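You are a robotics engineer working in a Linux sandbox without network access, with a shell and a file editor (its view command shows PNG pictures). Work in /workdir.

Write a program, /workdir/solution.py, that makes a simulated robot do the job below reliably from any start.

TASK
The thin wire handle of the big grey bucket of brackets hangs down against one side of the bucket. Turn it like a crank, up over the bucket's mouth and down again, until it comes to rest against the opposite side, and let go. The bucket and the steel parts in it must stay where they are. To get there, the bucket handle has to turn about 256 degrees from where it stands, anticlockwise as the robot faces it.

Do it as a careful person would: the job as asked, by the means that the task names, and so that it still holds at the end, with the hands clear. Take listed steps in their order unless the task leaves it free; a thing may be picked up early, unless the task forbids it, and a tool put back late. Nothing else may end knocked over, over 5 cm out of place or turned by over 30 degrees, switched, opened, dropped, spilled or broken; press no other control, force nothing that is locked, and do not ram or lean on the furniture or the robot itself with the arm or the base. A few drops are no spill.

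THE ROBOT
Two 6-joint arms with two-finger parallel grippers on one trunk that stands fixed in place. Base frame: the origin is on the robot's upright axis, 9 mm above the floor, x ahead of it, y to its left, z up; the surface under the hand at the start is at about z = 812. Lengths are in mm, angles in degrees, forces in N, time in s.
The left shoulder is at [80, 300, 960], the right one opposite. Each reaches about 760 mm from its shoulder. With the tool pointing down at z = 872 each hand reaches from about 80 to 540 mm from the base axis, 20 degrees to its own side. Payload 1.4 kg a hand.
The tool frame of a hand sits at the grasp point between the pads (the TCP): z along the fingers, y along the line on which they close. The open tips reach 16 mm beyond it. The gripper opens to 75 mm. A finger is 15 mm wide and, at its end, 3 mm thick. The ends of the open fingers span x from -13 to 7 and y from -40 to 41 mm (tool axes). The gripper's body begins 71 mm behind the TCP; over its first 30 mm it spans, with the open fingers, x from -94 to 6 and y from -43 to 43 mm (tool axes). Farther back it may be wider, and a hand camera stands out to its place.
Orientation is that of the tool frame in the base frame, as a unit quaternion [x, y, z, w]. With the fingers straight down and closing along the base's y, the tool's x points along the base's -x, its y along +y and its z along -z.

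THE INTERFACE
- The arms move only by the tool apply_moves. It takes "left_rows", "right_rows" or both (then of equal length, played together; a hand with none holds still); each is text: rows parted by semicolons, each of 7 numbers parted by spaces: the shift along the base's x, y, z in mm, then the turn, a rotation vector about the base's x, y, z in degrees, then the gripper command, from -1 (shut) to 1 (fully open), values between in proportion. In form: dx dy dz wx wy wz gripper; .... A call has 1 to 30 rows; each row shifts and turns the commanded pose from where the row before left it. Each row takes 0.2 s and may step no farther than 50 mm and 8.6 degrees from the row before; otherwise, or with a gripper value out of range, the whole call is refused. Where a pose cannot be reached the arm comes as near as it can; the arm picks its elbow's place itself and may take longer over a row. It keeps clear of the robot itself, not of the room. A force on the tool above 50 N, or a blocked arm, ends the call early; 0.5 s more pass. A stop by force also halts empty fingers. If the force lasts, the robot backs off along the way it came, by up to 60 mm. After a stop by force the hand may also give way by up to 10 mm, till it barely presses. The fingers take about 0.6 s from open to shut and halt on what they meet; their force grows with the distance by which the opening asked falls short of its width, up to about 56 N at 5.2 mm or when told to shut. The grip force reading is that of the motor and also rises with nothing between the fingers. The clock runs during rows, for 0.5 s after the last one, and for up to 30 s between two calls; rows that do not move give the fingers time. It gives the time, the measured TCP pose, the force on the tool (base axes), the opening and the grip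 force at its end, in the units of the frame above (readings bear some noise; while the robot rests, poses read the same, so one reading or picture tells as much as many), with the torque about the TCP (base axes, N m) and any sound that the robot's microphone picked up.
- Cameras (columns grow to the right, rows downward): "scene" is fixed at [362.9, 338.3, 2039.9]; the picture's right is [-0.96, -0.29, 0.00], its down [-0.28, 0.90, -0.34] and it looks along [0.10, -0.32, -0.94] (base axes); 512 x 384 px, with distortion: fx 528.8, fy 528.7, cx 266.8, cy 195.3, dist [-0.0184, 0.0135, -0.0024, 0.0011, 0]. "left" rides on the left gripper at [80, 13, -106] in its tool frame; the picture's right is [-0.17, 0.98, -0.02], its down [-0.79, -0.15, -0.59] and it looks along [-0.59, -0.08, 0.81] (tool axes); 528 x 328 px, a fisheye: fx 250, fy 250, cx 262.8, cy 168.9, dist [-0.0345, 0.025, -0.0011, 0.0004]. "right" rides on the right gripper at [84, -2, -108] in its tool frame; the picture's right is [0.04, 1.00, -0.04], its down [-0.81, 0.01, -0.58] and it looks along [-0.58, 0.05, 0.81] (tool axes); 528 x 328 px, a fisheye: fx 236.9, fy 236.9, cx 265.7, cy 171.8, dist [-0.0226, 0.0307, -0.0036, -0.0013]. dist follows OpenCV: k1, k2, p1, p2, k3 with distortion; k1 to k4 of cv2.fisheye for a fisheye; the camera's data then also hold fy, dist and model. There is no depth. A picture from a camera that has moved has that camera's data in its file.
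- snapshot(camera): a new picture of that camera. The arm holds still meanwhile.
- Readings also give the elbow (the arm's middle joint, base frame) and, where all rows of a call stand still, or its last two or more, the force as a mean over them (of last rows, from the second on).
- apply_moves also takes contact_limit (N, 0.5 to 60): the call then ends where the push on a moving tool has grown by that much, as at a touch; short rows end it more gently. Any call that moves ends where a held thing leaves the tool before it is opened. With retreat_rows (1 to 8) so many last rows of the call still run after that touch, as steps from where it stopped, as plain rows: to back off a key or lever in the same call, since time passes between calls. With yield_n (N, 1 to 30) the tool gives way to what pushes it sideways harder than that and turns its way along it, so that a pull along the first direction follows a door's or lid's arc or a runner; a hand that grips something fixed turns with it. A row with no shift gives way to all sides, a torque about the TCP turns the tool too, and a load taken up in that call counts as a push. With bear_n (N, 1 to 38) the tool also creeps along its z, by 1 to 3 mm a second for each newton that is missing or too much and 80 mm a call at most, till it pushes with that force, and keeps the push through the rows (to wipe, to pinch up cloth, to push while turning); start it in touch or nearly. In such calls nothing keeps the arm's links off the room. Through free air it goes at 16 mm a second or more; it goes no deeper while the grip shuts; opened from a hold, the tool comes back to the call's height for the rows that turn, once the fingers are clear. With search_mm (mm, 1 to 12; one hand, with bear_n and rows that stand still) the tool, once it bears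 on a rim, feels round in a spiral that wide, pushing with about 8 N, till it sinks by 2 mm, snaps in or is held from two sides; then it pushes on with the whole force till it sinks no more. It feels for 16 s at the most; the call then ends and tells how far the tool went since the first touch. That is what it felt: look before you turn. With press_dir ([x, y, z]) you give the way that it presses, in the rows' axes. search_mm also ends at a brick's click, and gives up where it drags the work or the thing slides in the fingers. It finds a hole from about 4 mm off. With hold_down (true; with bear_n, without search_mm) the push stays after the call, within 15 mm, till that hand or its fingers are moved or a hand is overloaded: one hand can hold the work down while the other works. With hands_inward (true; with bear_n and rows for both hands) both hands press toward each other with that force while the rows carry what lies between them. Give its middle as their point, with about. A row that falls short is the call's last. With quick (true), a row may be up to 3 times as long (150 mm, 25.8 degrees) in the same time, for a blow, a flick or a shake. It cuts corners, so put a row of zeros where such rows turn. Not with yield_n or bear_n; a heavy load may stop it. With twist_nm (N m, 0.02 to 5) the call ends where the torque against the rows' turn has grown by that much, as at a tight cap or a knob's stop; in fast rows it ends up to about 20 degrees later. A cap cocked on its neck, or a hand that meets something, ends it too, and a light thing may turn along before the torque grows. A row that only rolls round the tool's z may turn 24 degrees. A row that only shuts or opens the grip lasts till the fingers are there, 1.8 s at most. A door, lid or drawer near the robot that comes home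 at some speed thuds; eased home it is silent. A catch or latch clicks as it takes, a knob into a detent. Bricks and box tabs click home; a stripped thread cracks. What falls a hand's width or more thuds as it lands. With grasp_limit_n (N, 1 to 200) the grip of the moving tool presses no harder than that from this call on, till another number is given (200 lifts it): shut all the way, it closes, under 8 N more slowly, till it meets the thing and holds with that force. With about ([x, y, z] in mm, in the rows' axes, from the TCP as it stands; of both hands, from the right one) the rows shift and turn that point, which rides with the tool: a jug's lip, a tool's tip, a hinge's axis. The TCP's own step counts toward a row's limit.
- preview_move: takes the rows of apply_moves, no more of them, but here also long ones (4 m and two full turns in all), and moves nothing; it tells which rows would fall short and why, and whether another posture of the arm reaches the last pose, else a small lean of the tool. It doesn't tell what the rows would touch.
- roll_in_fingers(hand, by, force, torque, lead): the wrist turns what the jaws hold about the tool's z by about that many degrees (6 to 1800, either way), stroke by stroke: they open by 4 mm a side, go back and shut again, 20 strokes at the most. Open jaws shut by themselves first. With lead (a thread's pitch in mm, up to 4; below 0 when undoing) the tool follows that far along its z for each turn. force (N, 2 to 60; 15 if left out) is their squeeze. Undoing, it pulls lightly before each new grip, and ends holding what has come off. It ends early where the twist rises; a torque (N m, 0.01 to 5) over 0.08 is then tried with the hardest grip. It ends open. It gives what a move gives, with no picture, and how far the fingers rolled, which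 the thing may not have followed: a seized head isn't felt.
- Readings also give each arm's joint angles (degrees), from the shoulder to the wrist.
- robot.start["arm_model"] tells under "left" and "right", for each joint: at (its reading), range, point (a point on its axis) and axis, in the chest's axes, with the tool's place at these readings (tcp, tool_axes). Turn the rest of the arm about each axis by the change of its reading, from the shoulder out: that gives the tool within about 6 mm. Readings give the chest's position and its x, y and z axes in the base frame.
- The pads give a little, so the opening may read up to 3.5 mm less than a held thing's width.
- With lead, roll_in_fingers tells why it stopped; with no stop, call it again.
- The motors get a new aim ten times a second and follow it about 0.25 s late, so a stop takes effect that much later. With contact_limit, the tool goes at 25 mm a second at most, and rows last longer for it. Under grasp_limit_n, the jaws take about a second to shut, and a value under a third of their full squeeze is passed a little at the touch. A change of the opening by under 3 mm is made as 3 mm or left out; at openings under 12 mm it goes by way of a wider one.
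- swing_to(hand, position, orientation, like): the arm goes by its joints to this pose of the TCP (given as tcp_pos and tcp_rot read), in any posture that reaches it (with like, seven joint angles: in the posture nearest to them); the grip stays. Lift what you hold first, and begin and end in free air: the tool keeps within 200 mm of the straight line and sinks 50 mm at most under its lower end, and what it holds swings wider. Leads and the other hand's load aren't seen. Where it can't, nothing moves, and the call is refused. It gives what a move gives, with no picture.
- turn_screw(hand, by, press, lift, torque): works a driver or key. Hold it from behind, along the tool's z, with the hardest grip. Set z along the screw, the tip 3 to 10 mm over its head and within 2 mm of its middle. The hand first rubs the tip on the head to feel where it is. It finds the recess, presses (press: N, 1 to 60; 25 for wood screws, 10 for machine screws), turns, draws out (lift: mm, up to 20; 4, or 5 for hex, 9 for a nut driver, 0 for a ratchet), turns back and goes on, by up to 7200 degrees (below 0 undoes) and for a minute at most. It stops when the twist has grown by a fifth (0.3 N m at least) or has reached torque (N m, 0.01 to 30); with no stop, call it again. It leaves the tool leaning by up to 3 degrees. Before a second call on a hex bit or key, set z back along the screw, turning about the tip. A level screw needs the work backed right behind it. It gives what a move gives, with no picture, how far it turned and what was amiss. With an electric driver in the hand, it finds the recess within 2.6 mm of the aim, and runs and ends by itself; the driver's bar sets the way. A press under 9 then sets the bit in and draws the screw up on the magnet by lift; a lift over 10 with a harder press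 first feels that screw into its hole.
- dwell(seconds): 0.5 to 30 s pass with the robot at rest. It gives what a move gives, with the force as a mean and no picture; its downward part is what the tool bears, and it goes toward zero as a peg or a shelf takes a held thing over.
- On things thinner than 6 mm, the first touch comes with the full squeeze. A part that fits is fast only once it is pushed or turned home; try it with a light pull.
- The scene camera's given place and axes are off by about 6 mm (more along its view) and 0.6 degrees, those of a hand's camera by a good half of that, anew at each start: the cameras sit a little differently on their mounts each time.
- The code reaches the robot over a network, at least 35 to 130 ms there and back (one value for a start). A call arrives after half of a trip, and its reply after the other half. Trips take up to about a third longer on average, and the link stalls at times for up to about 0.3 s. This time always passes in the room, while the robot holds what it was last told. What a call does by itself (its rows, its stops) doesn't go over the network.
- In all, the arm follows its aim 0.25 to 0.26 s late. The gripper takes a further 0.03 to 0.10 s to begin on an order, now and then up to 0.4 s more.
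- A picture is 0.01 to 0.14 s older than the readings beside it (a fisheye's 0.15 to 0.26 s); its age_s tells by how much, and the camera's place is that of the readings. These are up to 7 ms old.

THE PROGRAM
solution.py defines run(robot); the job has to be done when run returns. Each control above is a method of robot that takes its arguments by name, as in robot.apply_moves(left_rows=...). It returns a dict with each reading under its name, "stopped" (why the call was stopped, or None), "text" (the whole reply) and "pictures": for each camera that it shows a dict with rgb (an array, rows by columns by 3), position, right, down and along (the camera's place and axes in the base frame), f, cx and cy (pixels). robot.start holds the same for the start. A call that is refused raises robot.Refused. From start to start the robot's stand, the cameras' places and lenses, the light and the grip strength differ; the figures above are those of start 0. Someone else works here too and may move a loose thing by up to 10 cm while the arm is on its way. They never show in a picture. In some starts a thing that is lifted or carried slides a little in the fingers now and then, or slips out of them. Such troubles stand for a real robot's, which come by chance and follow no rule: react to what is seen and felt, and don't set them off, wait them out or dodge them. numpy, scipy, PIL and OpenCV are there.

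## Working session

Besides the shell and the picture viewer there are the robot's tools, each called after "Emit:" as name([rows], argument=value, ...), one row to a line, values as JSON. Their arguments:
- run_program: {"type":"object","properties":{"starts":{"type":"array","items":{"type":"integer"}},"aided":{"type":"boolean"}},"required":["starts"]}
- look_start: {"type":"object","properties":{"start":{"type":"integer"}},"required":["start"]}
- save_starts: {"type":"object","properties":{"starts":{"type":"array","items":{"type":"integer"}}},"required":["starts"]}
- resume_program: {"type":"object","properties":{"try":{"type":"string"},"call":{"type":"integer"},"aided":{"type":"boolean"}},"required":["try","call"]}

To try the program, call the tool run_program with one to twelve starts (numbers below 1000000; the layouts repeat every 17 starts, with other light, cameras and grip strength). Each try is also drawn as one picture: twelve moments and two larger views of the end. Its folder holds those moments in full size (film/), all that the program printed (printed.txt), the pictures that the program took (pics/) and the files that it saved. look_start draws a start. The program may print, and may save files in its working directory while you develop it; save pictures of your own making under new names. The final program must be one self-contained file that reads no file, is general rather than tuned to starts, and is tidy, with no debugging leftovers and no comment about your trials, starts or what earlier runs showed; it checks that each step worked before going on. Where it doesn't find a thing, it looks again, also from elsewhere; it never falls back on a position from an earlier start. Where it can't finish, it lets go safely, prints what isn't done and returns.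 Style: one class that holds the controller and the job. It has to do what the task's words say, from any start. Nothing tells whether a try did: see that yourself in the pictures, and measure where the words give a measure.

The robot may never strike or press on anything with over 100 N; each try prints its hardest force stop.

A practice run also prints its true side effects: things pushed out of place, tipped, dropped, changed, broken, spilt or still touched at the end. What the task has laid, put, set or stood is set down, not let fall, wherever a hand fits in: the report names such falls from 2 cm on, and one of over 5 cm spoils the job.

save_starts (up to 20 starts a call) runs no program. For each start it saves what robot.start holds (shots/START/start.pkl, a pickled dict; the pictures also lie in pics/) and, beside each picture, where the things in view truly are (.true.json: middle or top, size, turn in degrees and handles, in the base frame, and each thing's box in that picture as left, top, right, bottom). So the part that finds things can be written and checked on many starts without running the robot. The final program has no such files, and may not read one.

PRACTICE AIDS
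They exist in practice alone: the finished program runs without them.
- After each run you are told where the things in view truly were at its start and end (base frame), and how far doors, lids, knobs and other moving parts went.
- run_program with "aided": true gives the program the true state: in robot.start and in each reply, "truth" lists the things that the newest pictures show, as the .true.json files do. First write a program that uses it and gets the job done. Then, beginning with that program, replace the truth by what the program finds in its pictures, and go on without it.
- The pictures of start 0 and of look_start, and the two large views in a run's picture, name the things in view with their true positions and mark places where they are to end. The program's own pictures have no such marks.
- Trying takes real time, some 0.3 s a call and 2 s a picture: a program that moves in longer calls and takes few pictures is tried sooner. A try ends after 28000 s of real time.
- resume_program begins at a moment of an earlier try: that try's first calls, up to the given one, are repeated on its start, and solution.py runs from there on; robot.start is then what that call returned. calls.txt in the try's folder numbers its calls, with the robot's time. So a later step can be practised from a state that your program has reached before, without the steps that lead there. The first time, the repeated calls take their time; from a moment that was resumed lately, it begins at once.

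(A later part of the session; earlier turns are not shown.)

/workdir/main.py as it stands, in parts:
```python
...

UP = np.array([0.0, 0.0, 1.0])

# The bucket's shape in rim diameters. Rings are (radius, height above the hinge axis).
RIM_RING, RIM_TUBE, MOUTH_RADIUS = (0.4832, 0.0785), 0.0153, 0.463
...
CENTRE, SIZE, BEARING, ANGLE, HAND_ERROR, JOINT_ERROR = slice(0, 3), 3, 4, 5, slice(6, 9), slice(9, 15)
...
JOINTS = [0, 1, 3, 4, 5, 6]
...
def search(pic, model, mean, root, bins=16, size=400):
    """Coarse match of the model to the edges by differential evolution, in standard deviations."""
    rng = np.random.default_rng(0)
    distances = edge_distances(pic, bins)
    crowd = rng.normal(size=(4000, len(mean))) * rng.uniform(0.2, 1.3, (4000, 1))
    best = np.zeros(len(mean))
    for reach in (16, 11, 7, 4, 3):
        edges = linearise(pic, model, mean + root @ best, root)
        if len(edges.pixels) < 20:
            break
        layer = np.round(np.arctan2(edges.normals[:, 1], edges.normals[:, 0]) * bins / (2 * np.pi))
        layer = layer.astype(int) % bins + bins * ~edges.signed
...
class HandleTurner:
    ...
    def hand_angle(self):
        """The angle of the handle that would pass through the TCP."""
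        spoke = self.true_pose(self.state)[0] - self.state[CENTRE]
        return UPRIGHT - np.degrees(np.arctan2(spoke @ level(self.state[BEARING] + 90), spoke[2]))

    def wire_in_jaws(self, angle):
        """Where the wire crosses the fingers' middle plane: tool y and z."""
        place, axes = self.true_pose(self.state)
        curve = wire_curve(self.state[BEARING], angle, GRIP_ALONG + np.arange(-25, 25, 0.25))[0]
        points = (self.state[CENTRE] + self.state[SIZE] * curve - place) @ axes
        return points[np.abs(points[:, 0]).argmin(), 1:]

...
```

View /workdir/m.png

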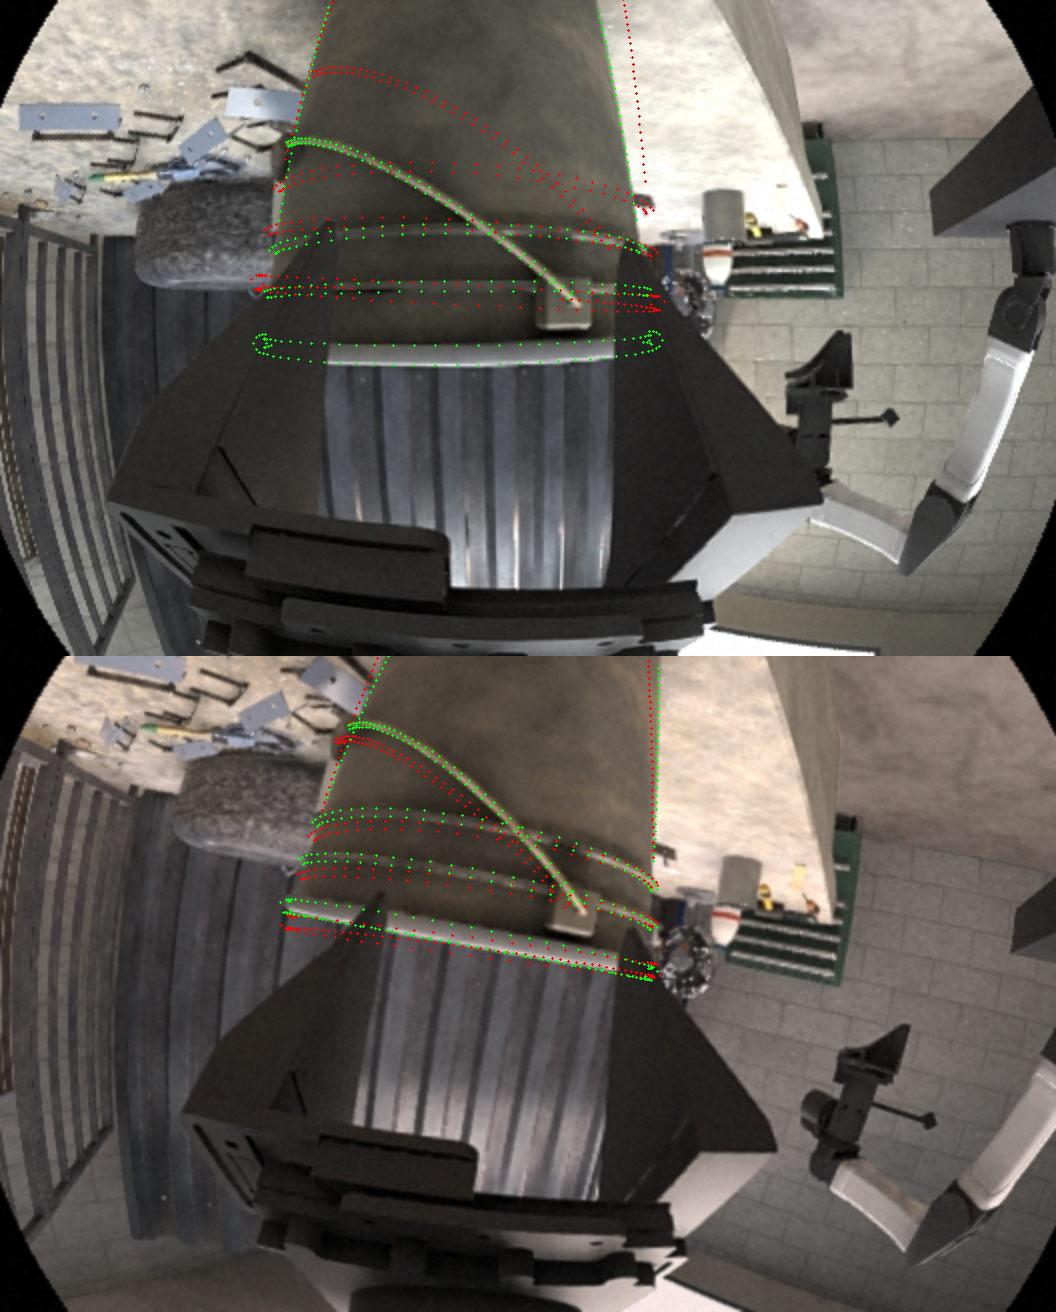

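```bash
cd /workdir && python - <<'E'
s=open('main.py').read()
s=s.replace("    rng = np.random.default_rng(0)\n","").replace("rng.","RANDOM.")
s=s.replace("UP = np.array([0.0, 0.0, 1.0])\n","UP = np.array([0.0, 0.0, 1.0])\nRANDOM = np.random.default_rng(0)\n")
open('main.py','w').write(s)
E
cat > debug.py <<'E'


# ---- development wrapper
import pickle as _pickle, traceback as _tb
_LOG=[]; _TXT=[]; _FITS=[]
np.set_printoptions(precision=1,suppress=True,linewidth=200)
_align=align
def align(*a,**k):
    f=_align(*a,**k); _FITS.append(f); return f
class _Spy:
    def __init__(s,r): s.r=r; s.start=r.start; s.Refused=r.Refused; _LOG.append(('start',r.start))
    def snapshot(s,**k):
        o=s.r.snapshot(**k); _LOG.append(('snap',k['camera'],o)); return o
    def apply_moves(s,**k):
        o=s.r.apply_moves(**k); _LOG.append(('move',k,o))
        hand='left' if 'left_rows' in k else 'right'
        note=[w for w in ('leant','out of reach','would meet','thud','click','sound','heard') if w in o['text']]
        _TXT.append('   t%.1f %s n%d p%s q%s F%s w%.1f %s %s'%(o['t'],hand[0],k[hand+'_rows'].count(';')+1,np.round(o[hand+'_tcp_pos']),np.round(np.array(o[hand+'_joint angles'])[JOINTS]),np.round(o[hand+'_wrist_force']),o[hand+'_gripper_width'],o['stopped'] or '',note or ''))
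        if note or o['stopped']: print(_TXT[-1])
        return o
    def __getattr__(s,n): return getattr(s.r,n)
def _wrap(name):
    f=getattr(HandleTurner,name)
    def g(h,*a,**k):
        n=len(_FITS)
        if name=='look': before=(h.state.copy(),h.cov.copy())
        else: _TXT.append(name)
        o=f(h,*a,**k)
        if name=='look': _LOG.append(('look',a,k,before,h.state.copy(),h.reading,h.mount,o))
        if name in('look','find_bucket','calibrate_camera','bucket_shift'):
            _TXT.append('%s %s %s %s jaws%s'%(name,o,['%.2f %.2f'%(x.body,x.wire) for x in _FITS[n:]],h.state,h.wire_in_jaws(h.state[ANGLE])))
            if name=='look' and not o: print(_TXT[-1][:100])
        if name=='lead_wire': _TXT.append('   hand angle %.1f err %s'%(h.hand_angle(),h.state[HAND_ERROR]))
        return o
    setattr(HandleTurner,name,g)
for _n in('look','find_bucket','calibrate_camera','bucket_shift','survey','grasp','crank','lead_wire','release','withdraw','clear_away'): _wrap(_n)
_run=run
def run(robot):
    try: _run(_Spy(robot))
    finally:
        _pickle.dump(_LOG,open('log.pkl','wb')); open('trace.txt','w').write('\n'.join(_TXT)+'\n')
E
cat main.py debug.py > solution.py; python -c "import solution"
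```

```text
(no output)
```

Emit:
run_program(starts=[204,206])

```text
start 204: the program ran to its end; ended at 66 s after 38 calls; force stops 0; side effects: none; picture: runs/007_start204/film.png
truly, at the start (base frame, mm): bucket handle middle [627.0, -43.0, 994.0], turned to -38.0 degrees (shut -38.0, open 218.0); bare bracket middle [548.0, 133.0, 829.0], turned -165.0 degrees; scaly bracket middle [537.0, -486.0, 827.0], turned -76.0 degrees; rusty bracket middle [553.0, 114.0, 911.0], turned 18.0 degrees; wide bolt strap middle [521.0, 112.0, 1012.0], turned 15.0 degrees; rusty bracket middle [524.0, 102.0, 998.0], turned 15.0 degrees; wire brush middle [437.0, -528.0, 832.0], turned -81.0 degrees; bare bracket middle [508.0, 50.0, 870.0], turned -72.0 degrees; bare bracket middle [557.0, 82.0, 829.0], turned -160.0 degrees; bare bracket middle [554.0, 71.0, 870.0], turned -75.0 degrees; rusty bracket middle [525.0, 59.0, 952.0], turned 107.0 degrees; bucket middle [567.0, 74.0, 971.0], turned 47.0 degrees; bare bracket middle [573.0, 74.0, 952.0], turned 106.0 degrees; rusty bracket middle [603.0, 85.0, 870.0], turned -74.0 degrees; wide bolt strap middle [569.0, 81.0, 1001.0], turned 107.0 degrees; bare bracket middle [621.0, 92.0, 952.0], turned 108.0 degrees
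truly, at the end (base frame, mm): bucket handle middle [507.0, 190.0, 994.0], turned to 218.0 degrees (shut -38.0, open 218.0); wire brush middle [437.0, -528.0, 832.0], turned -81.0 degrees; scaly bracket middle [537.0, -486.0, 827.0], turned -76.0 degrees; rust-spotted bracket middle [651.0, -475.0, 827.0], turned -55.0 degrees; spanner middle [451.0, -838.0, 816.0], turned -93.0 degrees; sanding block middle [625.0, -742.0, 828.0], turned -23.0 degrees
truly, parts that move: bucket handle turns from -38 (shut) to 218 (open) degrees: -38 at the start, -38 to 218 on the way, 218 at the end
The handle rests against the far side, 255 degrees round.

start 206: the program ran to its end; ended at 65 s after 38 calls; force stops 0; side effects: none; picture: runs/007_start206/film.png
truly, at the start (base frame, mm): bucket handle middle [667.0, -96.0, 865.0], turned to -38.0 degrees (shut -38.0, open 218.0); narrow bolt strap middle [551.0, -20.0, 893.0], turned 20.0 degrees; wide bolt strap middle [568.0, 30.0, 880.0], turned 19.0 degrees; wide bolt strap middle [625.0, -54.0, 865.0], turned -5.0 degrees; scaly bracket middle [616.0, -477.0, 722.0], turned -79.0 degrees; rusty bracket middle [571.0, 21.0, 868.0], turned 19.0 degrees; narrow bolt strap middle [618.0, -59.0, 857.0], turned 179.0 degrees; wire brush middle [527.0, -537.0, 727.0], turned -90.0 degrees; rusty bracket middle [574.0, -15.0, 829.0], turned 111.0 degrees; bare bracket middle [607.0, -31.0, 868.0], turned 16.0 degrees; bare bracket middle [560.0, -24.0, 759.0], turned -69.0 degrees; rusty bracket middle [595.0, 34.0, 794.0], turned 22.0 degrees; bare bracket middle [589.0, 49.0, 724.0], turned -161.0 degrees; wide bolt strap middle [610.0, 6.0, 870.0], turned 110.0 degrees; bucket middle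 [609.0, 0.0, 845.0], turned 51.0 degrees; bare bracket middle [614.0, 1.0, 829.0], turned 110.0 degrees
truly, at the end (base frame, mm): bucket handle middle [551.0, 96.0, 864.0], turned to 218.0 degrees (shut -38.0, open 218.0); wire brush middle [527.0, -537.0, 727.0], turned -90.0 degrees; scaly bracket middle [616.0, -477.0, 722.0], turned -79.0 degrees; brush can middle [523.0, 806.0, 762.0], turned -84.0 degrees
truly, parts that move: bucket handle turns from -38 (shut) to 218 (open) degrees: -38 at the start, -38 to 218 on the way, 218 at the end
The handle rests against the far side, 255 degrees round.
```

View /workdir/runs/007_start206/film.png

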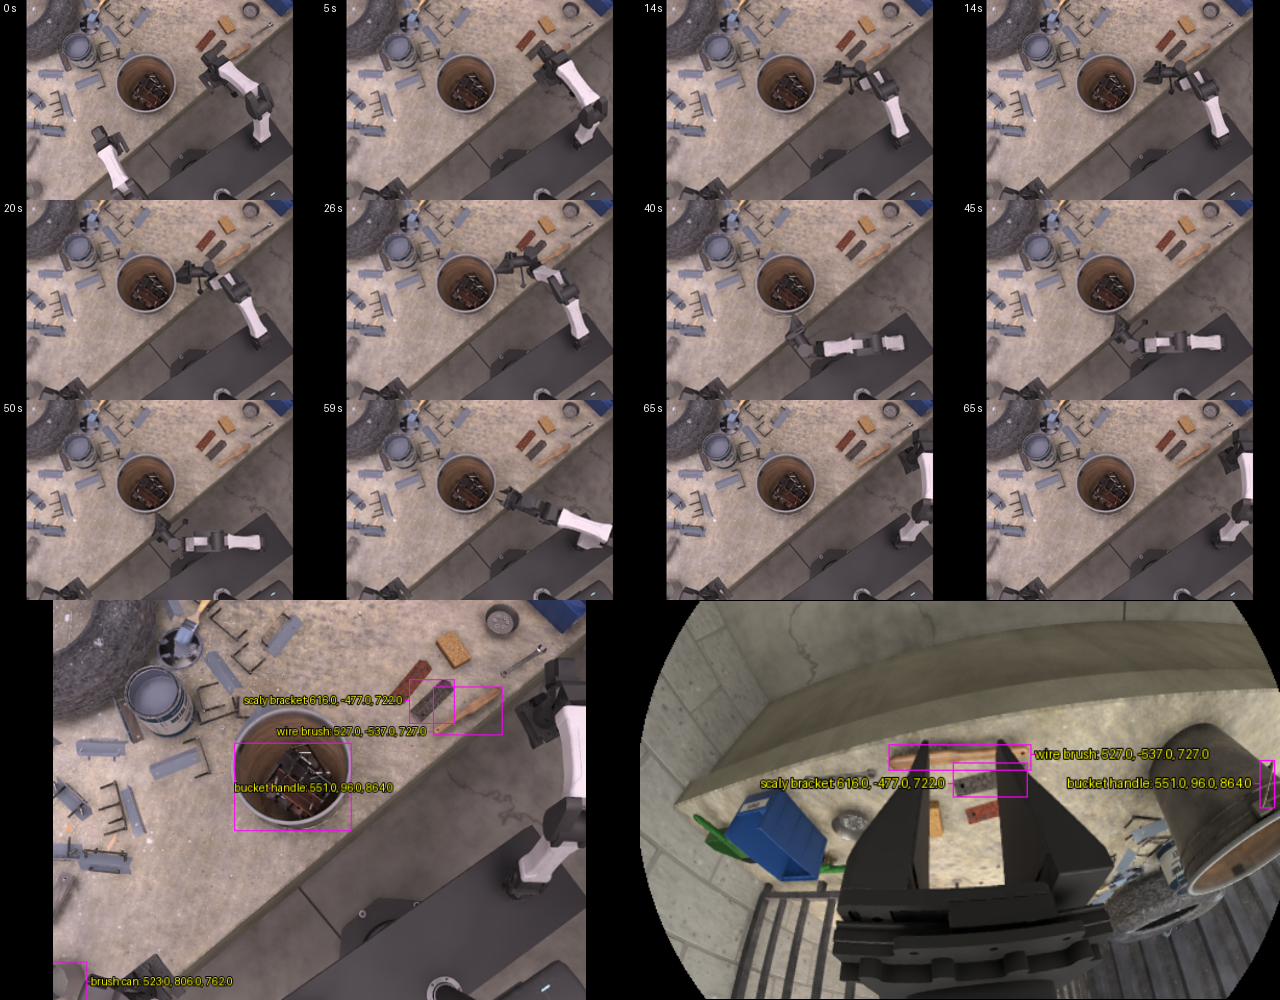

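```bash
cd /workdir && cat runs/007_start206/trace.txt | cut -c1-170; ls runs/007_start206 runs/007_start206/pics
```

```text
calibrate_camera
calibrate_camera None ['0.95 0.00'] [ 600.    0. 1020.  320.  205.  -38.    0.    0.    0.    0.    0.    0.    0.    0.    0.] jaws[180.3 -89.6]
   t1.6 l n4 p[ 344.  329. 1001.] q[-5. 13. 85. 82. 90. -5.] F[-0. -2. -3.] w75.0  
   t3.0 r n4 p[ 350. -326. 1000.] q[-5. 14. 84. 82. 90. -5.] F[-1.  1. -3.] w75.0  
   t5.3 l n8 p[ 308.  521. 1021.] q[-38.  14.  78.  79.  90. -30.] F[-5. -4. -4.] w75.0  
withdraw
survey
find_bucket
find_bucket True [] [602.3  -0.7 945.7 296.7 205.  -38.    0.    0.    0.    0.    0.    0.    0.    0.    0. ] jaws[215.6  96.4]
   t8.3 r n10 p[ 410. -181.  951.] q[  8.  -5. 126.  16.  58. -30.] F[ 2. -1.  0.] w75.0  
look True ['0.86 0.88'] [609.1   4.5 952.  295.1 211.7 -37.9  -0.7  -0.4   0.    0.    0.1   0.2   3.8   0.7   0.3] jaws[-85.6 138.2]
grasp
   t14.2 r n21 p[ 516. -193.  890.] q[ -8.  56. 116. -83.  25. 114.] F[ 0. -0.  2.] w33.7  
bucket_shift
bucket_shift 0.0 [] [609.1   4.5 952.  295.1 211.7 -37.9  -0.7  -0.4   0.    0.    0.1   0.2   3.8   0.7   0.3] jaws[-1.8 68.5]
look True ['0.77 0.81'] [611.1   1.8 950.7 295.5 211.3 -37.9  -0.8   0.3   0.1   0.1   0.1   0.2   3.6   1.5   0.8] jaws[-3.5 63.9]
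   t17.3 r n7 p[ 536. -165.  888.] q[ -4.  60. 110. -83.  28. 116.] F[-3. -1.  3.] w33.7  
   t18.1 r n1 p[ 538. -163.  885.] q[ -3.  60. 110. -83.  29. 116.] F[-5. -0.  2.] w33.7  
look True ['0.76 0.89'] [611.    2.9 949.8 296.3 211.6 -37.9  -0.9  -0.3  -0.5   0.1   0.2   0.4   3.8   1.1   0.5] jaws[ 0.  29.4]
   t20.2 r n4 p[ 549. -145.  890.] q[ -1.  61. 107. -81.  31. 116.] F[-4. -0.  2.] w33.7  
   t21.0 r n1 p[ 551. -145.  887.] q[ -1.  62. 106. -81.  31. 116.] F[-4. -2.  2.] w33.7  
look True ['0.62 0.69'] [610.6   3.1 949.3 296.3 211.8 -38.   -0.8  -0.3  -0.4   0.1   0.2   0.4   4.    1.    0.4] jaws[-2.9  7.5]
   t23.2 r n4 p[ 551. -145.  886.] q[ -1.  62. 106. -81.  31. 116.] F[-3.  0.  3.] w3.5  
crank
lead_wire
   t25.5 r n8 p[ 565. -167.  932.] q[ -4.  50. 101. -55.  24.  88.] F[ 1.  1. -3.] w3.6  
   hand angle -12.9 err [-0.8 -0.3 -0.4]
lead_wire
   t27.9 r n8 p[ 566. -162. 1004.] q[ -3.  34.  98. -28.  28.  56.] F[ 6.  0. -4.] w3.6  
   hand angle 18.6 err [-0.8 -0.3 -0.4]
lead_wire
   t30.2 r n8 p[ 547. -123. 1068.] q[  5.  17. 100. -10.  45.  28.] F[ 7. -0.  2.] w3.4  
   hand angle 51.7 err [-0.8 -0.3 -0.4]
lead_wire
   t32.6 r n8 p[ 514.  -64. 1099.] q[ 23.   5. 104.  -4.  77.   4.] F[ 2. -2.  2.] w3.4  
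   hand angle 83.6 err [-0.8 -0.3 -0.4]
lead_wire
   t34.9 r n8 p[ 476.   -3. 1087.] q[ 45.   7. 106.  -9. 114. -22.] F[-1. -3. -2.] w3.3  
   hand angle 114.8 err [-0.8 -0.3 -0.4]
lead_wire
   t37.3 r n8 p[ 446.   42. 1039.] q[ 58.  21. 106. -24. 139. -47.] F[-1. -4.  0.] w3.4  
   hand angle 145.4 err [-0.8 -0.3 -0.4]
lead_wire
   t39.6 r n8 p[433.  58. 977.] q[ 62.  38. 107. -49. 150. -76.] F[-2. -1.  2.] w3.4  
   hand angle 173.5 err [-0.8 -0.3 -0.4]
lead_wire
   t42.0 r n8 p[437.  48. 913.] q[  61.   52.  110.  -70.  149. -102.] F[-2. -1.  3.] w3.3  
   hand angle 202.6 err [-0.8 -0.3 -0.4]
look True ['0.84 0.90'] [609.2   2.1 949.9 294.9 211.8 203.   -0.8   1.6  -2.3   0.1   0.1   0.2   4.    0.4   0.4] jaws[-1.9  8.5]
lead_wire
   t44.9 r n8 p[444.  36. 892.] q[  59.   54.  114.  -73.  143. -108.] F[-1.  1.  2.] w3.3  
   hand angle 214.4 err [-0.8  1.6 -2.3]
lead_wire
   t46.0 r n2 p[445.  35. 890.] q[  59.   54.  114.  -73.  142. -109.] F[-2.  1.  2.] w3.3  
   hand angle 215.8 err [-0.8  1.6 -2.3]
lead_wire
   t47.1 r n2 p[445.  33. 888.] q[  59.   54.  115.  -75.  141. -110.] F[-2.  2.  1.] w3.3  
   hand angle 216.7 err [-0.8  1.6 -2.3]
lead_wire
   t48.1 r n2 p[445.  32. 888.] q[  58.   57.  115.  -82.  141. -115.] F[-3.  0.  4.] w3.3  
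   hand angle 216.9 err [-0.8  1.6 -2.3]
lead_wire
   t49.2 r n2 p[445.  32. 888.] q[  58.   57.  115.  -82.  140. -115.] F[-1.  4.  0.] w3.3  
   hand angle 216.9 err [-0.8  1.6 -2.3]
release
   t50.0 r n1 p[444.  34. 889.] q[  59.   57.  115.  -82.  141. -115.] F[-1. -2. -1.] w3.3  
   t51.7 r n4 p[444.  34. 888.] q[  58.   57.  115.  -82.  140. -115.] F[-1.  0. -0.] w33.3  
   t53.3 r n5 p[422.  32. 886.] q[ 62.  46. 116. -52. 146. -91.] F[ 2.  2. -4.] w33.3  
look True ['0.87 0.95'] [609.7   2.  950.3 295.  211.5 217.1   0.7  -0.2  -2.7   0.1   0.    0.2   4.1   0.6   0.5] jaws[-11.2  29.5]
clear_away
withdraw
   t58.6 r n19 p[ 431.  -74. 1118.] q[ 34. -12. 115.   3.  94.  -6.] F[-2.  0. -3.] w33.3  
   t60.7 r n7 p[ 438. -191.  977.] q[  4.  -1. 119.  20.  50. -41.] F[-1.  1.  1.] w33.3  
   t64.9 r n18 p[ 312. -523. 1020.] q[-38.  14.  78.  78.  90. -30.] F[-5.  5. -4.] w33.3  
bucket_shift
bucket_shift 0.0 [] [609.7   2.  950.3 295.  211.5 217.1   0.7  -0.2  -2.7   0.1   0.    0.2   4.1   0.6   0.5] jaws[539.3 105.1]
runs/007_start206:
calls.txt
film
film.png
log.pkl
pics
printed.txt
solution.py
trace.txt

runs/007_start206/pics:
000_left.json
000_left.png
000_right.json
000_right.png
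000_scene.json
000_scene.png
005_scene.json
005_scene.png
007_right.json
007_right.png
010_scene.json
010_scene.png
011_right.json
011_right.png
014_right.json
014_right.png
018_right.json
018_right.png
031_right.json
031_right.png
042_right.json
042_right.png
048_scene.json
048_scene.png
```

Emit:
run_program(starts=[205,207,208,209,210,211,212,213,214,215,219,220])

```text
start 205: the program ran to its end; ended at 66 s after 38 calls; force stops 0; side effects: none; picture: runs/008_start205/film.png
truly, at the start (base frame, mm): bucket handle middle [617.0, -137.0, 898.0], turned to -38.0 degrees (shut -38.0, open 218.0); wide bolt strap middle [577.0, -90.0, 899.0], turned -10.0 degrees; narrow bolt strap middle [504.0, -48.0, 928.0], turned 15.0 degrees; narrow bolt strap middle [570.0, -94.0, 890.0], turned 173.0 degrees; bare bracket middle [561.0, -64.0, 901.0], turned 10.0 degrees; rusty bracket middle [528.0, -44.0, 861.0], turned 105.0 degrees; bare bracket middle [513.0, -52.0, 788.0], turned -74.0 degrees; bucket middle [566.0, -32.0, 878.0], turned 46.0 degrees; scaly bracket middle [538.0, -543.0, 750.0], turned -82.0 degrees; bare bracket middle [572.0, -32.0, 861.0], turned 105.0 degrees; bare bracket middle [573.0, -38.0, 825.0], turned 13.0 degrees; rusty bracket middle [529.0, -6.0, 901.0], turned 13.0 degrees; wide bolt strap middle [527.0, 3.0, 914.0], turned 13.0 degrees; bare bracket middle [555.0, -34.0, 788.0], turned -77.0 degrees; wire brush middle [448.0, -561.0, 754.0], turned -93.0 degrees; wide bolt strap middle [568.0, -26.0, 904.0], turned 105.0 degrees
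truly, at the end (base frame, mm): bucket handle middle [516.0, 73.0, 898.0], turned to 218.0 degrees (shut -38.0, open 218.0); wire brush middle [448.0, -561.0, 754.0], turned -93.0 degrees; scaly bracket middle [538.0, -543.0, 750.0], turned -82.0 degrees; rust-spotted bracket middle [630.0, -528.0, 750.0], turned -87.0 degrees; spanner middle [441.0, -839.0, 740.0], turned -95.0 degrees; brush can middle [557.0, 812.0, 791.0], turned -89.0 degrees
truly, parts that move: bucket handle turns from -38 (shut) to 218 (open) degrees: -38 at the start, -38 to 218 on the way, 218 at the end
The handle rests against the far side, 255 degrees round.

start 207: the program ran to its end; ended at 63 s after 38 calls; force stops 0; side effects: none; picture: runs/008_start207/film.png
truly, at the start (base frame, mm): bucket handle middle [714.0, -102.0, 960.0], turned to -38.0 degrees (shut -38.0, open 218.0); wire brush middle [518.0, -573.0, 805.0], turned -99.0 degrees; wide bolt strap middle [615.0, 49.0, 977.0], turned 14.0 degrees; scaly bracket middle [617.0, -540.0, 800.0], turned -102.0 degrees; rusty bracket middle [617.0, 39.0, 964.0], turned 14.0 degrees; rusty bracket middle [645.0, 50.0, 881.0], turned 17.0 degrees; bare bracket middle [601.0, -11.0, 841.0], turned -74.0 degrees; narrow bolt strap middle [591.0, -6.0, 992.0], turned 15.0 degrees; wide bolt strap middle [670.0, -51.0, 961.0], turned -10.0 degrees; rusty bracket middle [617.0, -2.0, 920.0], turned 106.0 degrees; bare bracket middle [672.0, -43.0, 881.0], turned 13.0 degrees; narrow bolt strap middle [663.0, -56.0, 952.0], turned 174.0 degrees; bare bracket middle [653.0, -23.0, 964.0], turned 11.0 degrees; bare bracket middle [646.0, 9.0, 841.0], turned -76.0 degrees; bare bracket middle [649.0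, 20.0, 802.0], turned -161.0 degrees; rusty bracket middle [665.0, -26.0, 802.0], turned -165.0 degrees
truly, at the end (base frame, mm): bucket handle middle [603.0, 124.0, 960.0], turned to 218.0 degrees (shut -38.0, open 218.0); wire brush middle [518.0, -573.0, 805.0], turned -99.0 degrees; scaly bracket middle [617.0, -540.0, 800.0], turned -102.0 degrees
truly, parts that move: bucket handle turns from -38 (shut) to 218 (open) degrees: -38 at the start, -38 to 218 on the way, 218 at the end
The handle rests against the far side, 255 degrees round.

start 208: the program ran to its end; ended at 62 s after 38 calls; force stops 0; side effects: none; picture: runs/008_start208/film.png
truly, at the start (base frame, mm): bucket handle middle [680.0, -130.0, 961.0], turned to -38.0 degrees (shut -38.0, open 218.0); scaly bracket middle [552.0, -547.0, 800.0], turned -96.0 degrees; wide bolt strap middle [640.0, -76.0, 961.0], turned -14.0 degrees; narrow bolt strap middle [565.0, -25.0, 993.0], turned 10.0 degrees; wire brush middle [461.0, -589.0, 805.0], turned -99.0 degrees; narrow bolt strap middle [632.0, -80.0, 952.0], turned 169.0 degrees; wide bolt strap middle [593.0, 29.0, 978.0], turned 9.0 degrees; bare bracket middle [625.0, -46.0, 964.0], turned 6.0 degrees; rusty bracket middle [595.0, 18.0, 964.0], turned 9.0 degrees; bucket middle [633.0, -12.0, 938.0], turned 41.0 degrees; rust-spotted bracket middle [656.0, -567.0, 800.0], turned -86.0 degrees; wide bolt strap middle [636.0, -6.0, 967.0], turned 101.0 degrees; bare bracket middle [687.0, 0.0, 920.0], turned 102.0 degrees
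truly, at the end (base frame, mm): bucket handle middle [587.0, 105.0, 961.0], turned to 218.0 degrees (shut -38.0, open 218.0); wire brush middle [461.0, -589.0, 805.0], turned -99.0 degrees; scaly bracket middle [552.0, -547.0, 800.0], turned -96.0 degrees; rust-spotted bracket middle [656.0, -567.0, 800.0], turned -86.0 degrees; spanner middle [432.0, -877.0, 788.0], turned -99.0 degrees
truly, parts that move: bucket handle turns from -38 (shut) to 218 (open) degrees: -38 at the start, -38 to 218 on the way, 218 at the end
The handle rests against the far side, 255 degrees round.

start 209: the program ran to its end; ended at 65 s after 38 calls; force stops 0; side effects: none; picture: runs/008_start209/film.png
truly, at the start (base frame, mm): bucket handle middle [669.0, -116.0, 892.0], turned to -38.0 degrees (shut -38.0, open 218.0); scaly bracket middle [587.0, -505.0, 743.0], turned -93.0 degrees; narrow bolt strap middle [555.0, -28.0, 921.0], turned 15.0 degrees; wide bolt strap middle [629.0, -69.0, 892.0], turned -9.0 degrees; wide bolt strap middle [577.0, 23.0, 907.0], turned 14.0 degrees; narrow bolt strap middle [622.0, -74.0, 884.0], turned 174.0 degrees; wire brush middle [489.0, -565.0, 749.0], turned -65.0 degrees; rusty bracket middle [580.0, -24.0, 854.0], turned 106.0 degrees; bare bracket middle [564.0, -32.0, 781.0], turned -73.0 degrees; bare bracket middle [613.0, -43.0, 895.0], turned 11.0 degrees; rusty bracket middle [580.0, 14.0, 895.0], turned 14.0 degrees; bare bracket middle [631.0, -62.0, 818.0], turned 13.0 degrees; bucket middle [617.0, -12.0, 871.0], turned 46.0 degrees; bare bracket middle [623.0, -11.0, 854.0], turned 105.0 degrees; rusty bracket middle [624.0, -46.0, 745.0], turned -165.0 degrees; bare bracket middle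 [624.0, -17.0, 818.0], turned 14.0 degrees
truly, at the end (base frame, mm): bucket handle middle [565.0, 93.0, 892.0], turned to 218.0 degrees (shut -38.0, open 218.0); wire brush middle [489.0, -565.0, 749.0], turned -65.0 degrees; scaly bracket middle [587.0, -505.0, 743.0], turned -93.0 degrees
truly, parts that move: bucket handle turns from -38 (shut) to 218 (open) degrees: -38 at the start, -38 to 218 on the way, 218 at the end
The handle rests against the far side, 255 degrees round.

start 210: the program ran to its end; ended at 63 s after 38 calls; force stops 0; side effects: none; picture: runs/008_start210/film.png
truly, at the start (base frame, mm): bucket handle middle [702.0, -187.0, 889.0], turned to -38.0 degrees (shut -38.0, open 218.0); narrow bolt strap middle [597.0, -91.0, 918.0], turned 11.0 degrees; wide bolt strap middle [666.0, -137.0, 889.0], turned -14.0 degrees; rusty bracket middle [620.0, -89.0, 852.0], turned 101.0 degrees; bare bracket middle [605.0, -96.0, 780.0], turned -78.0 degrees; narrow bolt strap middle [658.0, -141.0, 881.0], turned 169.0 degrees; bare bracket middle [652.0, -111.0, 892.0], turned 6.0 degrees; bare bracket middle [668.0, -131.0, 816.0], turned 9.0 degrees; rusty bracket middle [623.0, -52.0, 892.0], turned 9.0 degrees; bucket middle [659.0, -80.0, 869.0], turned 42.0 degrees; wide bolt strap middle [622.0, -43.0, 904.0], turned 10.0 degrees; bare bracket middle [664.0, -80.0, 852.0], turned 101.0 degrees; bare bracket middle [647.0, -81.0, 780.0], turned -80.0 degrees; rusty bracket middle [663.0, -114.0, 744.0], turned -169.0 degrees; wide bolt strap middle [661.0, -74.0, 894.0], turned 101.0 degrees; wire brush middle [496.0, -589.0, 749.0], turned -101.0 degrees
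truly, at the end (base frame, mm): bucket handle middle [616.0, 27.0, 889.0], turned to 218.0 degrees (shut -38.0, open 218.0); wire brush middle [496.0, -589.0, 749.0], turned -101.0 degrees; scaly bracket middle [592.0, -581.0, 742.0], turned -79.0 degrees
truly, parts that move: bucket handle turns from -38 (shut) to 218 (open) degrees: -38 at the start, -38 to 218 on the way, 218 at the end
The handle rests against the far side, 255 degrees round.

start 211: the program ran to its end; ended at 68 s after 39 calls; force stops 0; side effects: none; picture: runs/008_start211/film.png
truly, at the start (base frame, mm): bucket handle middle [560.0, -123.0, 978.0], turned to -38.0 degrees (shut -38.0, open 218.0); scaly bracket middle [450.0, -535.0, 817.0], turned -89.0 degrees; wide bolt strap middle [520.0, -68.0, 979.0], turned -14.0 degrees; bare bracket middle [523.0, -60.0, 898.0], turned 9.0 degrees; narrow bolt strap middle [513.0, -72.0, 970.0], turned 169.0 degrees; bare bracket middle [454.0, -22.0, 859.0], turned -78.0 degrees; wide bolt strap middle [473.0, 37.0, 995.0], turned 9.0 degrees; rusty bracket middle [518.0, -43.0, 819.0], turned -169.0 degrees; rusty bracket middle [475.0, 26.0, 982.0], turned 9.0 degrees; bare bracket middle [505.0, -39.0, 982.0], turned 6.0 degrees; rusty bracket middle [471.0, -15.0, 938.0], turned 101.0 degrees; rust-spotted bracket middle [536.0, -555.0, 817.0], turned -91.0 degrees; narrow bolt strap middle [445.0, -17.0, 1011.0], turned 10.0 degrees; bare bracket middle [501.0, -6.0, 859.0], turned -81.0 degrees; bucket middle [513.0, -5.0, 956.0], turned 42.0 degrees; bare bracket middle [519.0, -5.0, 938.0], turned 101.0 degrees
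truly, at the end (base frame, mm): bucket handle middle [467.0, 113.0, 978.0], turned to 218.0 degrees (shut -38.0, open 218.0); wire brush middle [340.0, -580.0, 822.0], turned -99.0 degrees; scaly bracket middle [450.0, -535.0, 817.0], turned -89.0 degrees; rust-spotted bracket middle [536.0, -555.0, 817.0], turned -91.0 degrees; sanding block middle [447.0, -800.0, 817.0], turned -51.0 degrees; spanner middle [314.0, -871.0, 806.0], turned -99.0 degrees
truly, parts that move: bucket handle turns from -38 (shut) to 218 (open) degrees: -38 at the start, -38 to 218 on the way, 218 at the end
The handle rests against the far side, 255 degrees round.

start 212: the program ran to its end; ended at 66 s after 38 calls; force stops 0; side effects: none; picture: runs/008_start212/film.png
truly, at the start (base frame, mm): bucket handle middle [638.0, -128.0, 874.0], turned to -38.0 degrees (shut -38.0, open 218.0); narrow bolt strap middle [522.0, -46.0, 903.0], turned 18.0 degrees; wide bolt strap middle [596.0, -83.0, 874.0], turned -7.0 degrees; narrow bolt strap middle [589.0, -88.0, 866.0], turned 176.0 degrees; rusty bracket middle [545.0, -41.0, 837.0], turned 108.0 degrees; bare bracket middle [579.0, -58.0, 877.0], turned 13.0 degrees; bare bracket middle [531.0, -49.0, 765.0], turned -71.0 degrees; bare bracket middle [597.0, -76.0, 801.0], turned 16.0 degrees; scaly bracket middle [576.0, -519.0, 727.0], turned -87.0 degrees; wide bolt strap middle [541.0, 6.0, 889.0], turned 16.0 degrees; rusty bracket middle [544.0, -3.0, 877.0], turned 16.0 degrees; bucket middle [582.0, -27.0, 854.0], turned 49.0 degrees; bare bracket middle [588.0, -26.0, 837.0], turned 108.0 degrees; bare bracket middle [589.0, -32.0, 801.0], turned 17.0 degrees; wide bolt strap middle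 [584.0, -20.0, 879.0], turned 108.0 degrees; bare bracket middle [571.0, -29.0, 765.0], turned -74.0 degrees
truly, at the end (base frame, mm): bucket handle middle [526.0, 74.0, 874.0], turned to 218.0 degrees (shut -38.0, open 218.0); wire brush middle [488.0, -571.0, 732.0], turned -78.0 degrees; scaly bracket middle [576.0, -519.0, 727.0], turned -87.0 degrees; brush can middle [526.0, 807.0, 768.0], turned -86.0 degrees
truly, parts that move: bucket handle turns from -38 (shut) to 218 (open) degrees: -38 at the start, -38 to 218 on the way, 218 at the end
The handle rests against the far side, 255 degrees round.

start 213: the program ran to its end; ended at 65 s after 38 calls; force stops 0; side effects: none; picture: runs/008_start213/film.png
truly, at the start (base frame, mm): bucket handle middle [630.0, -113.0, 886.0], turned to -38.0 degrees (shut -38.0, open 218.0); scaly bracket middle [542.0, -511.0, 739.0], turned -94.0 degrees; wide bolt strap middle [590.0, -66.0, 887.0], turned -10.0 degrees; narrow bolt strap middle [518.0, -24.0, 916.0], turned 14.0 degrees; wide bolt strap middle [540.0, 27.0, 902.0], turned 13.0 degrees; narrow bolt strap middle [583.0, -70.0, 879.0], turned 173.0 degrees; wire brush middle [452.0, -551.0, 745.0], turned -97.0 degrees; bare bracket middle [575.0, -40.0, 890.0], turned 10.0 degrees; rusty bracket middle [542.0, 17.0, 890.0], turned 13.0 degrees; rusty bracket middle [542.0, -20.0, 849.0], turned 105.0 degrees; bare bracket middle [592.0, -59.0, 813.0], turned 13.0 degrees; bare bracket middle [527.0, -28.0, 777.0], turned -74.0 degrees; bucket middle [580.0, -8.0, 866.0], turned 46.0 degrees; rust-spotted bracket middle [646.0, -505.0, 739.0], turned -92.0 degrees; bare bracket middle [585.0, -8.0, 849.0],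 turned 105.0 degrees; rusty bracket middle [586.0, -43.0, 740.0], turned -165.0 degrees
truly, at the end (base frame, mm): bucket handle middle [530.0, 97.0, 886.0], turned to 218.0 degrees (shut -38.0, open 218.0); wire brush middle [452.0, -551.0, 745.0], turned -97.0 degrees; scaly bracket middle [542.0, -511.0, 739.0], turned -94.0 degrees; sanding block middle [574.0, -684.0, 739.0], turned 2.0 degrees; rust-spotted bracket middle [646.0, -505.0, 739.0], turned -92.0 degrees; spanner middle [453.0, -814.0, 728.0], turned -95.0 degrees
truly, parts that move: bucket handle turns from -38 (shut) to 218 (open) degrees: -38 at the start, -38 to 218 on the way, 218 at the end
The handle rests against the far side, 255 degrees round.

start 214: the program ran to its end; ended at 67 s after 38 calls; force stops 0; side effects: none; picture: runs/008_start214/film.png
truly, at the start (base frame, mm): bucket handle middle [642.0, -179.0, 882.0], turned to -38.0 degrees (shut -38.0, open 218.0); narrow bolt strap middle [534.0, -88.0, 911.0], turned 13.0 degrees; wide bolt strap middle [604.0, -131.0, 883.0], turned -12.0 degrees; narrow bolt strap middle [597.0, -135.0, 875.0], turned 172.0 degrees; rusty bracket middle [557.0, -85.0, 846.0], turned 104.0 degrees; bare bracket middle [589.0, -105.0, 885.0], turned 9.0 degrees; bare bracket middle [542.0, -92.0, 774.0], turned -76.0 degrees; bare bracket middle [606.0, -124.0, 810.0], turned 11.0 degrees; rusty bracket middle [559.0, -48.0, 885.0], turned 12.0 degrees; bucket middle [595.0, -74.0, 862.0], turned 44.0 degrees; bare bracket middle [600.0, -74.0, 846.0], turned 103.0 degrees; wide bolt strap middle [557.0, -38.0, 898.0], turned 12.0 degrees; bare bracket middle [602.0, -80.0, 810.0], turned 12.0 degrees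; bare bracket middle [584.0, -76.0, 774.0], turned -78.0 degrees; wide bolt strap middle [597.0, -68.0, 888.0], turned 103.0 degrees; scaly bracket middle [547.0, -554.0, 736.0], turned -78.0 degrees
truly, at the end (base frame, mm): bucket handle middle [548.0, 31.0, 882.0], turned to 218.0 degrees (shut -38.0, open 218.0); wire brush middle [459.0, -589.0, 742.0], turned -88.0 degrees; scaly bracket middle [547.0, -554.0, 736.0], turned -78.0 degrees; rust-spotted bracket middle [642.0, -567.0, 736.0], turned -82.0 degrees
truly, parts that move: bucket handle turns from -38 (shut) to 218 (open) degrees: -38 at the start, -38 to 218 on the way, 218 at the end
The handle rests against the far side, 255 degrees round.

start 215: the program ran to its end; ended at 64 s after 35 calls; force stops 0; side effects: strap w bare top was pushed out of place; bare top was pushed out of place; strap w was pushed out of place; strap n was pushed out of place; strap n was pushed out of place; picture: runs/008_start215/film.png
truly, at the start (base frame, mm): bucket handle middle [574.0, -139.0, 969.0], turned to -38.0 degrees (shut -38.0, open 218.0); wide bolt strap middle [533.0, -86.0, 970.0], turned -11.0 degrees; narrow bolt strap middle [525.0, -90.0, 961.0], turned 172.0 degrees; rusty bracket middle [481.0, -34.0, 928.0], turned 103.0 degrees; narrow bolt strap middle [455.0, -37.0, 1001.0], turned 12.0 degrees; scaly bracket middle [459.0, -562.0, 807.0], turned -96.0 degrees; bare bracket middle [516.0, -57.0, 972.0], turned 8.0 degrees; wide bolt strap middle [481.0, 17.0, 986.0], turned 11.0 degrees; bucket middle [523.0, -23.0, 946.0], turned 43.0 degrees; bare bracket middle [529.0, -22.0, 928.0], turned 102.0 degrees; rusty bracket middle [484.0, 7.0,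 972.0], turned 11.0 degrees; wide bolt strap middle [526.0, -15.0, 975.0], turned 103.0 degrees; rust-spotted bracket middle [573.0, -570.0, 807.0], turned -99.0 degrees; bare bracket middle [576.0, -8.0, 928.0], turned 104.0 degrees; wire brush middle [363.0, -615.0, 814.0], turned -75.0 degrees; wide bolt strap middle [768.0, -104.0, 798.0], turned -114.0 degrees
truly, at the end (base frame, mm): bucket handle middle [469.0, 89.0, 969.0], turned to 218.0 degrees (shut -38.0, open 218.0); wire brush middle [363.0, -615.0, 814.0], turned -75.0 degrees; scaly bracket middle [459.0, -562.0, 807.0], turned -96.0 degrees; rust-spotted bracket middle [573.0, -570.0, 807.0], turned -99.0 degrees; spanner middle [353.0, -896.0, 796.0], turned -98.0 degrees
truly, parts that move: bucket handle turns from -38 (shut) to 218 (open) degrees: -38 at the start, -38 to 218 on the way, 218 at the end
The handle rests against the far side, 256 degrees round.

start 219: the program ran to its end; ended at 64 s after 38 calls; force stops 0; side effects: none; picture: runs/008_start219/film.png
truly, at the start (base frame, mm): bucket handle middle [672.0, -200.0, 883.0], turned to -38.0 degrees (shut -38.0, open 218.0); narrow bolt strap middle [569.0, -103.0, 912.0], turned 10.0 degrees; wide bolt strap middle [637.0, -150.0, 883.0], turned -15.0 degrees; rusty bracket middle [593.0, -102.0, 846.0], turned 100.0 degrees; narrow bolt strap middle [630.0, -154.0, 875.0], turned 168.0 degrees; bare bracket middle [578.0, -108.0, 774.0], turned -79.0 degrees; bare bracket middle [624.0, -124.0, 886.0], turned 5.0 degrees; bare bracket middle [640.0, -144.0, 810.0], turned 8.0 degrees; rusty bracket middle [597.0, -64.0, 886.0], turned 8.0 degrees; bucket middle [632.0, -93.0, 862.0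], turned 41.0 degrees; wide bolt strap middle [596.0, -55.0, 898.0], turned 8.0 degrees; bare bracket middle [637.0, -93.0, 846.0], turned 100.0 degrees; bare bracket middle [620.0, -94.0, 774.0], turned -82.0 degrees; wide bolt strap middle [634.0, -87.0, 888.0], turned 100.0 degrees; rusty bracket middle [635.0, -127.0, 738.0], turned -170.0 degrees; scaly bracket middle [555.0, -574.0, 737.0], turned -97.0 degrees
truly, at the end (base frame, mm): bucket handle middle [591.0, 15.0, 883.0], turned to 218.0 degrees (shut -38.0, open 218.0); wire brush middle [466.0, -617.0, 741.0], turned -102.0 degrees; scaly bracket middle [555.0, -574.0, 737.0], turned -97.0 degrees; rust-spotted bracket middle [646.0, -582.0, 737.0], turned -85.0 degrees
truly, parts that move: bucket handle turns from -38 (shut) to 218 (open) degrees: -38 at the start, -38 to 218 on the way, 218 at the end
The handle rests against the far side, 255 degrees round.

start 220: the program ran to its end; ended at 64 s after 38 calls; force stops 0; side effects: none; picture: runs/008_start220/film.png
truly, at the start (base frame, mm): bucket handle middle [683.0, -195.0, 869.0], turned to -38.0 degrees (shut -38.0, open 218.0); narrow bolt strap middle [581.0, -98.0, 898.0], turned 10.0 degrees; wide bolt strap middle [648.0, -145.0, 869.0], turned -15.0 degrees; narrow bolt strap middle [641.0, -149.0, 861.0], turned 168.0 degrees; rusty bracket middle [605.0, -97.0, 833.0], turned 100.0 degrees; bare bracket middle [635.0, -119.0, 872.0], turned 5.0 degrees; rusty bracket middle [608.0, -60.0, 872.0], turned 8.0 degrees; bucket middle [642.0, -88.0, 849.0], turned 41.0 degrees; wide bolt strap middle [607.0, -51.0, 884.0], turned 8.0 degrees; bare bracket middle [648.0, -88.0, 833.0], turned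 100.0 degrees; wide bolt strap middle [645.0, -82.0, 875.0], turned 100.0 degrees; bare bracket middle [649.0, -94.0, 797.0], turned 8.0 degrees; bare bracket middle [631.0, -89.0, 761.0], turned -82.0 degrees; scaly bracket middle [567.0, -564.0, 724.0], turned -96.0 degrees; rusty bracket middle [634.0, -52.0, 797.0], turned 11.0 degrees; bare bracket middle [691.0, -77.0, 833.0], turned 101.0 degrees
truly, at the end (base frame, mm): bucket handle middle [602.0, 18.0, 869.0], turned to 218.0 degrees (shut -38.0, open 218.0); wire brush middle [474.0, -611.0, 728.0], turned -104.0 degrees; scaly bracket middle [567.0, -564.0, 724.0], turned -96.0 degrees
truly, parts that move: bucket handle turns from -38 (shut) to 218 (open) degrees: -38 at the start, -38 to 218 on the way, 218 at the end
The handle rests against the far side, 255 degrees round.
```

```bash
cd /workdir && cat runs/008_start215/trace.txt | cut -c1-170
```

```text
calibrate_camera
calibrate_camera None ['0.95 0.00'] [ 600.    0. 1020.  320.  205.  -38.    0.    0.    0.    0.    0.    0.    0.    0.    0.] jaws[180.8 -92.8]
   t1.6 l n4 p[ 344.  325. 1001.] q[-4. 13. 85. 82. 90. -5.] F[ 0. -1. -2.] w75.0  
   t3.0 r n4 p[ 346. -327. 1000.] q[-4. 14. 84. 83. 90. -5.] F[-1.  1. -2.] w75.0  
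   t5.5 l n9 p[ 310.  522. 1019.] q[-38.  15.  78.  78.  90. -30.] F[ 1. -1.  1.] w75.0  
withdraw
survey
find_bucket
find_bucket True [] [ 534.   -27.1 1072.3  336.4  205.   -38.     0.     0.     0.     0.     0.     0.     0.     0.     0. ] jaws[176.3 -27.8]
   t9.4 r n14 p[ 302. -237. 1093.] q[ -8. -25. 107.  66.  45. -49.] F[ 2. -0.  3.] w75.0  
look True ['0.79 0.99'] [ 534.8  -28.  1063.7  337.8  202.2  -38.     0.1   -0.1    0.2   -0.    -0.    -0.1   -2.4    3.7   -3.5] jaws[-55.  171.3]
grasp
   t16.0 r n24 p[ 423. -238.  978.] q[-18.  24. 146. -74.  21. 116.] F[-1.  1.  1.] w34.2  
bucket_shift
bucket_shift 0.0 [] [ 534.8  -28.  1063.7  337.8  202.2  -38.     0.1   -0.1    0.2   -0.    -0.    -0.1   -2.4    3.7   -3.5] jaws[-2.3 69.2]
look True ['0.80 0.96'] [ 530.9  -23.4 1065.4  335.7  203.5  -38.    -0.4   -0.6   -0.7   -0.     0.4   -0.    -1.8    2.5   -5.1] jaws[ 2.1 74.6]
   t19.4 r n9 p[ 447. -205.  980.] q[-11.  25. 142. -70.  28. 116.] F[-4. -0.  0.] w34.2  
   t20.2 r n1 p[ 450. -203.  980.] q[-10.  25. 142. -70.  28. 116.] F[-3. -1.  1.] w34.2  
look True ['0.70 0.92'] [ 530.7  -22.7 1065.1  336.1  203.6  -38.1    0.1   -1.2   -0.6   -0.     0.3    0.    -1.6    2.4   -5.1] jaws[-0.7 29.2]
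   t22.0 r n3 p[ 461. -189.  981.] q[ -8.  26. 139. -69.  30. 116.] F[-2. -0.  2.] w34.2  
   t22.9 r n1 p[ 464. -187.  978.] q[ -7.  27. 139. -69.  31. 116.] F[-3. -1.  2.] w34.2  
look True ['0.64 0.55'] [ 530.6  -22.7 1065.1  336.2  203.5  -38.1    0.4   -1.6   -0.8   -0.     0.3   -0.    -1.5    2.3   -5. ] jaws[-0.2  8.5]
   t25.2 r n4 p[ 464. -187.  978.] q[ -7.  27. 138. -68.  31. 116.] F[-2. -1.  1.] w3.8  
crank
lead_wire
   t27.6 r n8 p[ 480. -214. 1035.] q[-12.  17. 126. -40.  24.  93.] F[-2.  2. -3.] w3.8  
   hand angle -12.4 err [-3.2  0.6  0.3]
lead_wire
   t30.0 r n8 p[ 479. -209. 1112.] q[-10.   5. 109.  -4.  28.  61.] F[-2. -0. -4.] w4.0  
   hand angle 17.3 err [-4.9  1.  -0.2]
lead_wire
   t32.3 r n8 p[ 456. -162. 1181.] q[ 1. -5. 96. 20. 48. 35.] F[ 1. -3. -2.] w3.8  
   hand angle 51.3 err [-4.9  1.  -0.2]
lead_wire
   t34.7 r n8 p[ 426.  -95. 1205.] q[27. -9. 87. 32. 88. 11.] F[-5. -5. -9.] w3.8  
   hand angle 82.1 err [-4.9  1.  -0.2]
lead_wire
   t37.0 r n8 p[ 396.  -27. 1192.] q[ 54.   0.  82.  32. 129. -10.] F[-3. -6. -4.] w3.8  
   hand angle 112.8 err [-4.9  1.  -0.2]
lead_wire
   t39.4 r n8 p[ 377.   30. 1146.] q[ 66.  14.  84.  21. 152. -30.] F[-2. -3.  1.] w3.8  
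   hand angle 143.2 err [-4.9  1.  -0.2]
lead_wire
   t41.7 r n8 p[ 369.   57. 1076.] q[ 70.  24.  96.  -8. 163. -60.] F[-1.  1.  3.] w3.8  
   hand angle 172.5 err [-4.9  1.  -0.2]
lead_wire
   t44.1 r n8 p[ 373.   45. 1002.] q[ 69.  34. 114. -52. 162. -99.] F[-0.  6.  1.] w3.8  
   hand angle 202.7 err [-4.9  1.  -0.2]
look True ['0.86 0.90'] [ 529.9  -23.  1065.5  335.9  203.5  204.    -3.4    1.7   -3.2   -0.     0.3   -0.1   -1.5    1.8   -4.5] jaws[-1.9  8.6]
lead_wire
   t46.9 r n8 p[377.  26. 977.] q[  68.   37.  121.  -66.  159. -111.] F[-2.  2.  1.] w3.8  
   hand angle 216.2 err [-3.4  1.7 -3.2]
lead_wire
   t47.9 r n2 p[378.  23. 974.] q[  67.   37.  122.  -67.  158. -112.] F[-3. -0.  2.] w3.8  
   hand angle 217.9 err [-3.1  2.1 -3.1]
release
   t48.8 r n1 p[377.  22. 974.] q[  68.   37.  123.  -67.  158. -112.] F[-0. -0. -0.] w3.8  
   t50.4 r n4 p[377.  23. 974.] q[  68.   37.  123.  -67.  158. -112.] F[-0.  0. -1.] w33.9  
   t52.0 r n5 p[356.  28. 974.] q[  71.   36.  124.  -66.  161. -111.] F[ 1.  1. -1.] w33.9  
look True ['0.83 0.94'] [ 529.2  -23.1 1065.5  335.5  203.7  218.3   -2.2    3.4   -3.1   -0.1    0.3   -0.1   -1.3    2.2   -4.6] jaws[ 1.4 31.7]
clear_away
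withdraw
   t57.8 r n21 p[ 340.  -96. 1235.] q[ 45. -17.  84.  46. 110.   7.] F[1. 2. 4.] w33.9  
   t60.4 r n10 p[ 297. -232. 1091.] q[ -8. -25. 109.  66.  43. -43.] F[4. 1. 4.] w33.9  
   t63.9 r n14 p[ 313. -522. 1020.] q[-38.  15.  78.  78.  90. -30.] F[-5.  6. -4.] w33.9  
bucket_shift
bucket_shift 4.0 [] [ 529.2  -23.1 1065.5  335.5  203.7  218.3   -2.2    3.4   -3.1   -0.1    0.3   -0.1   -1.3    2.2   -4.6] jaws[499.3 -52. ]
```

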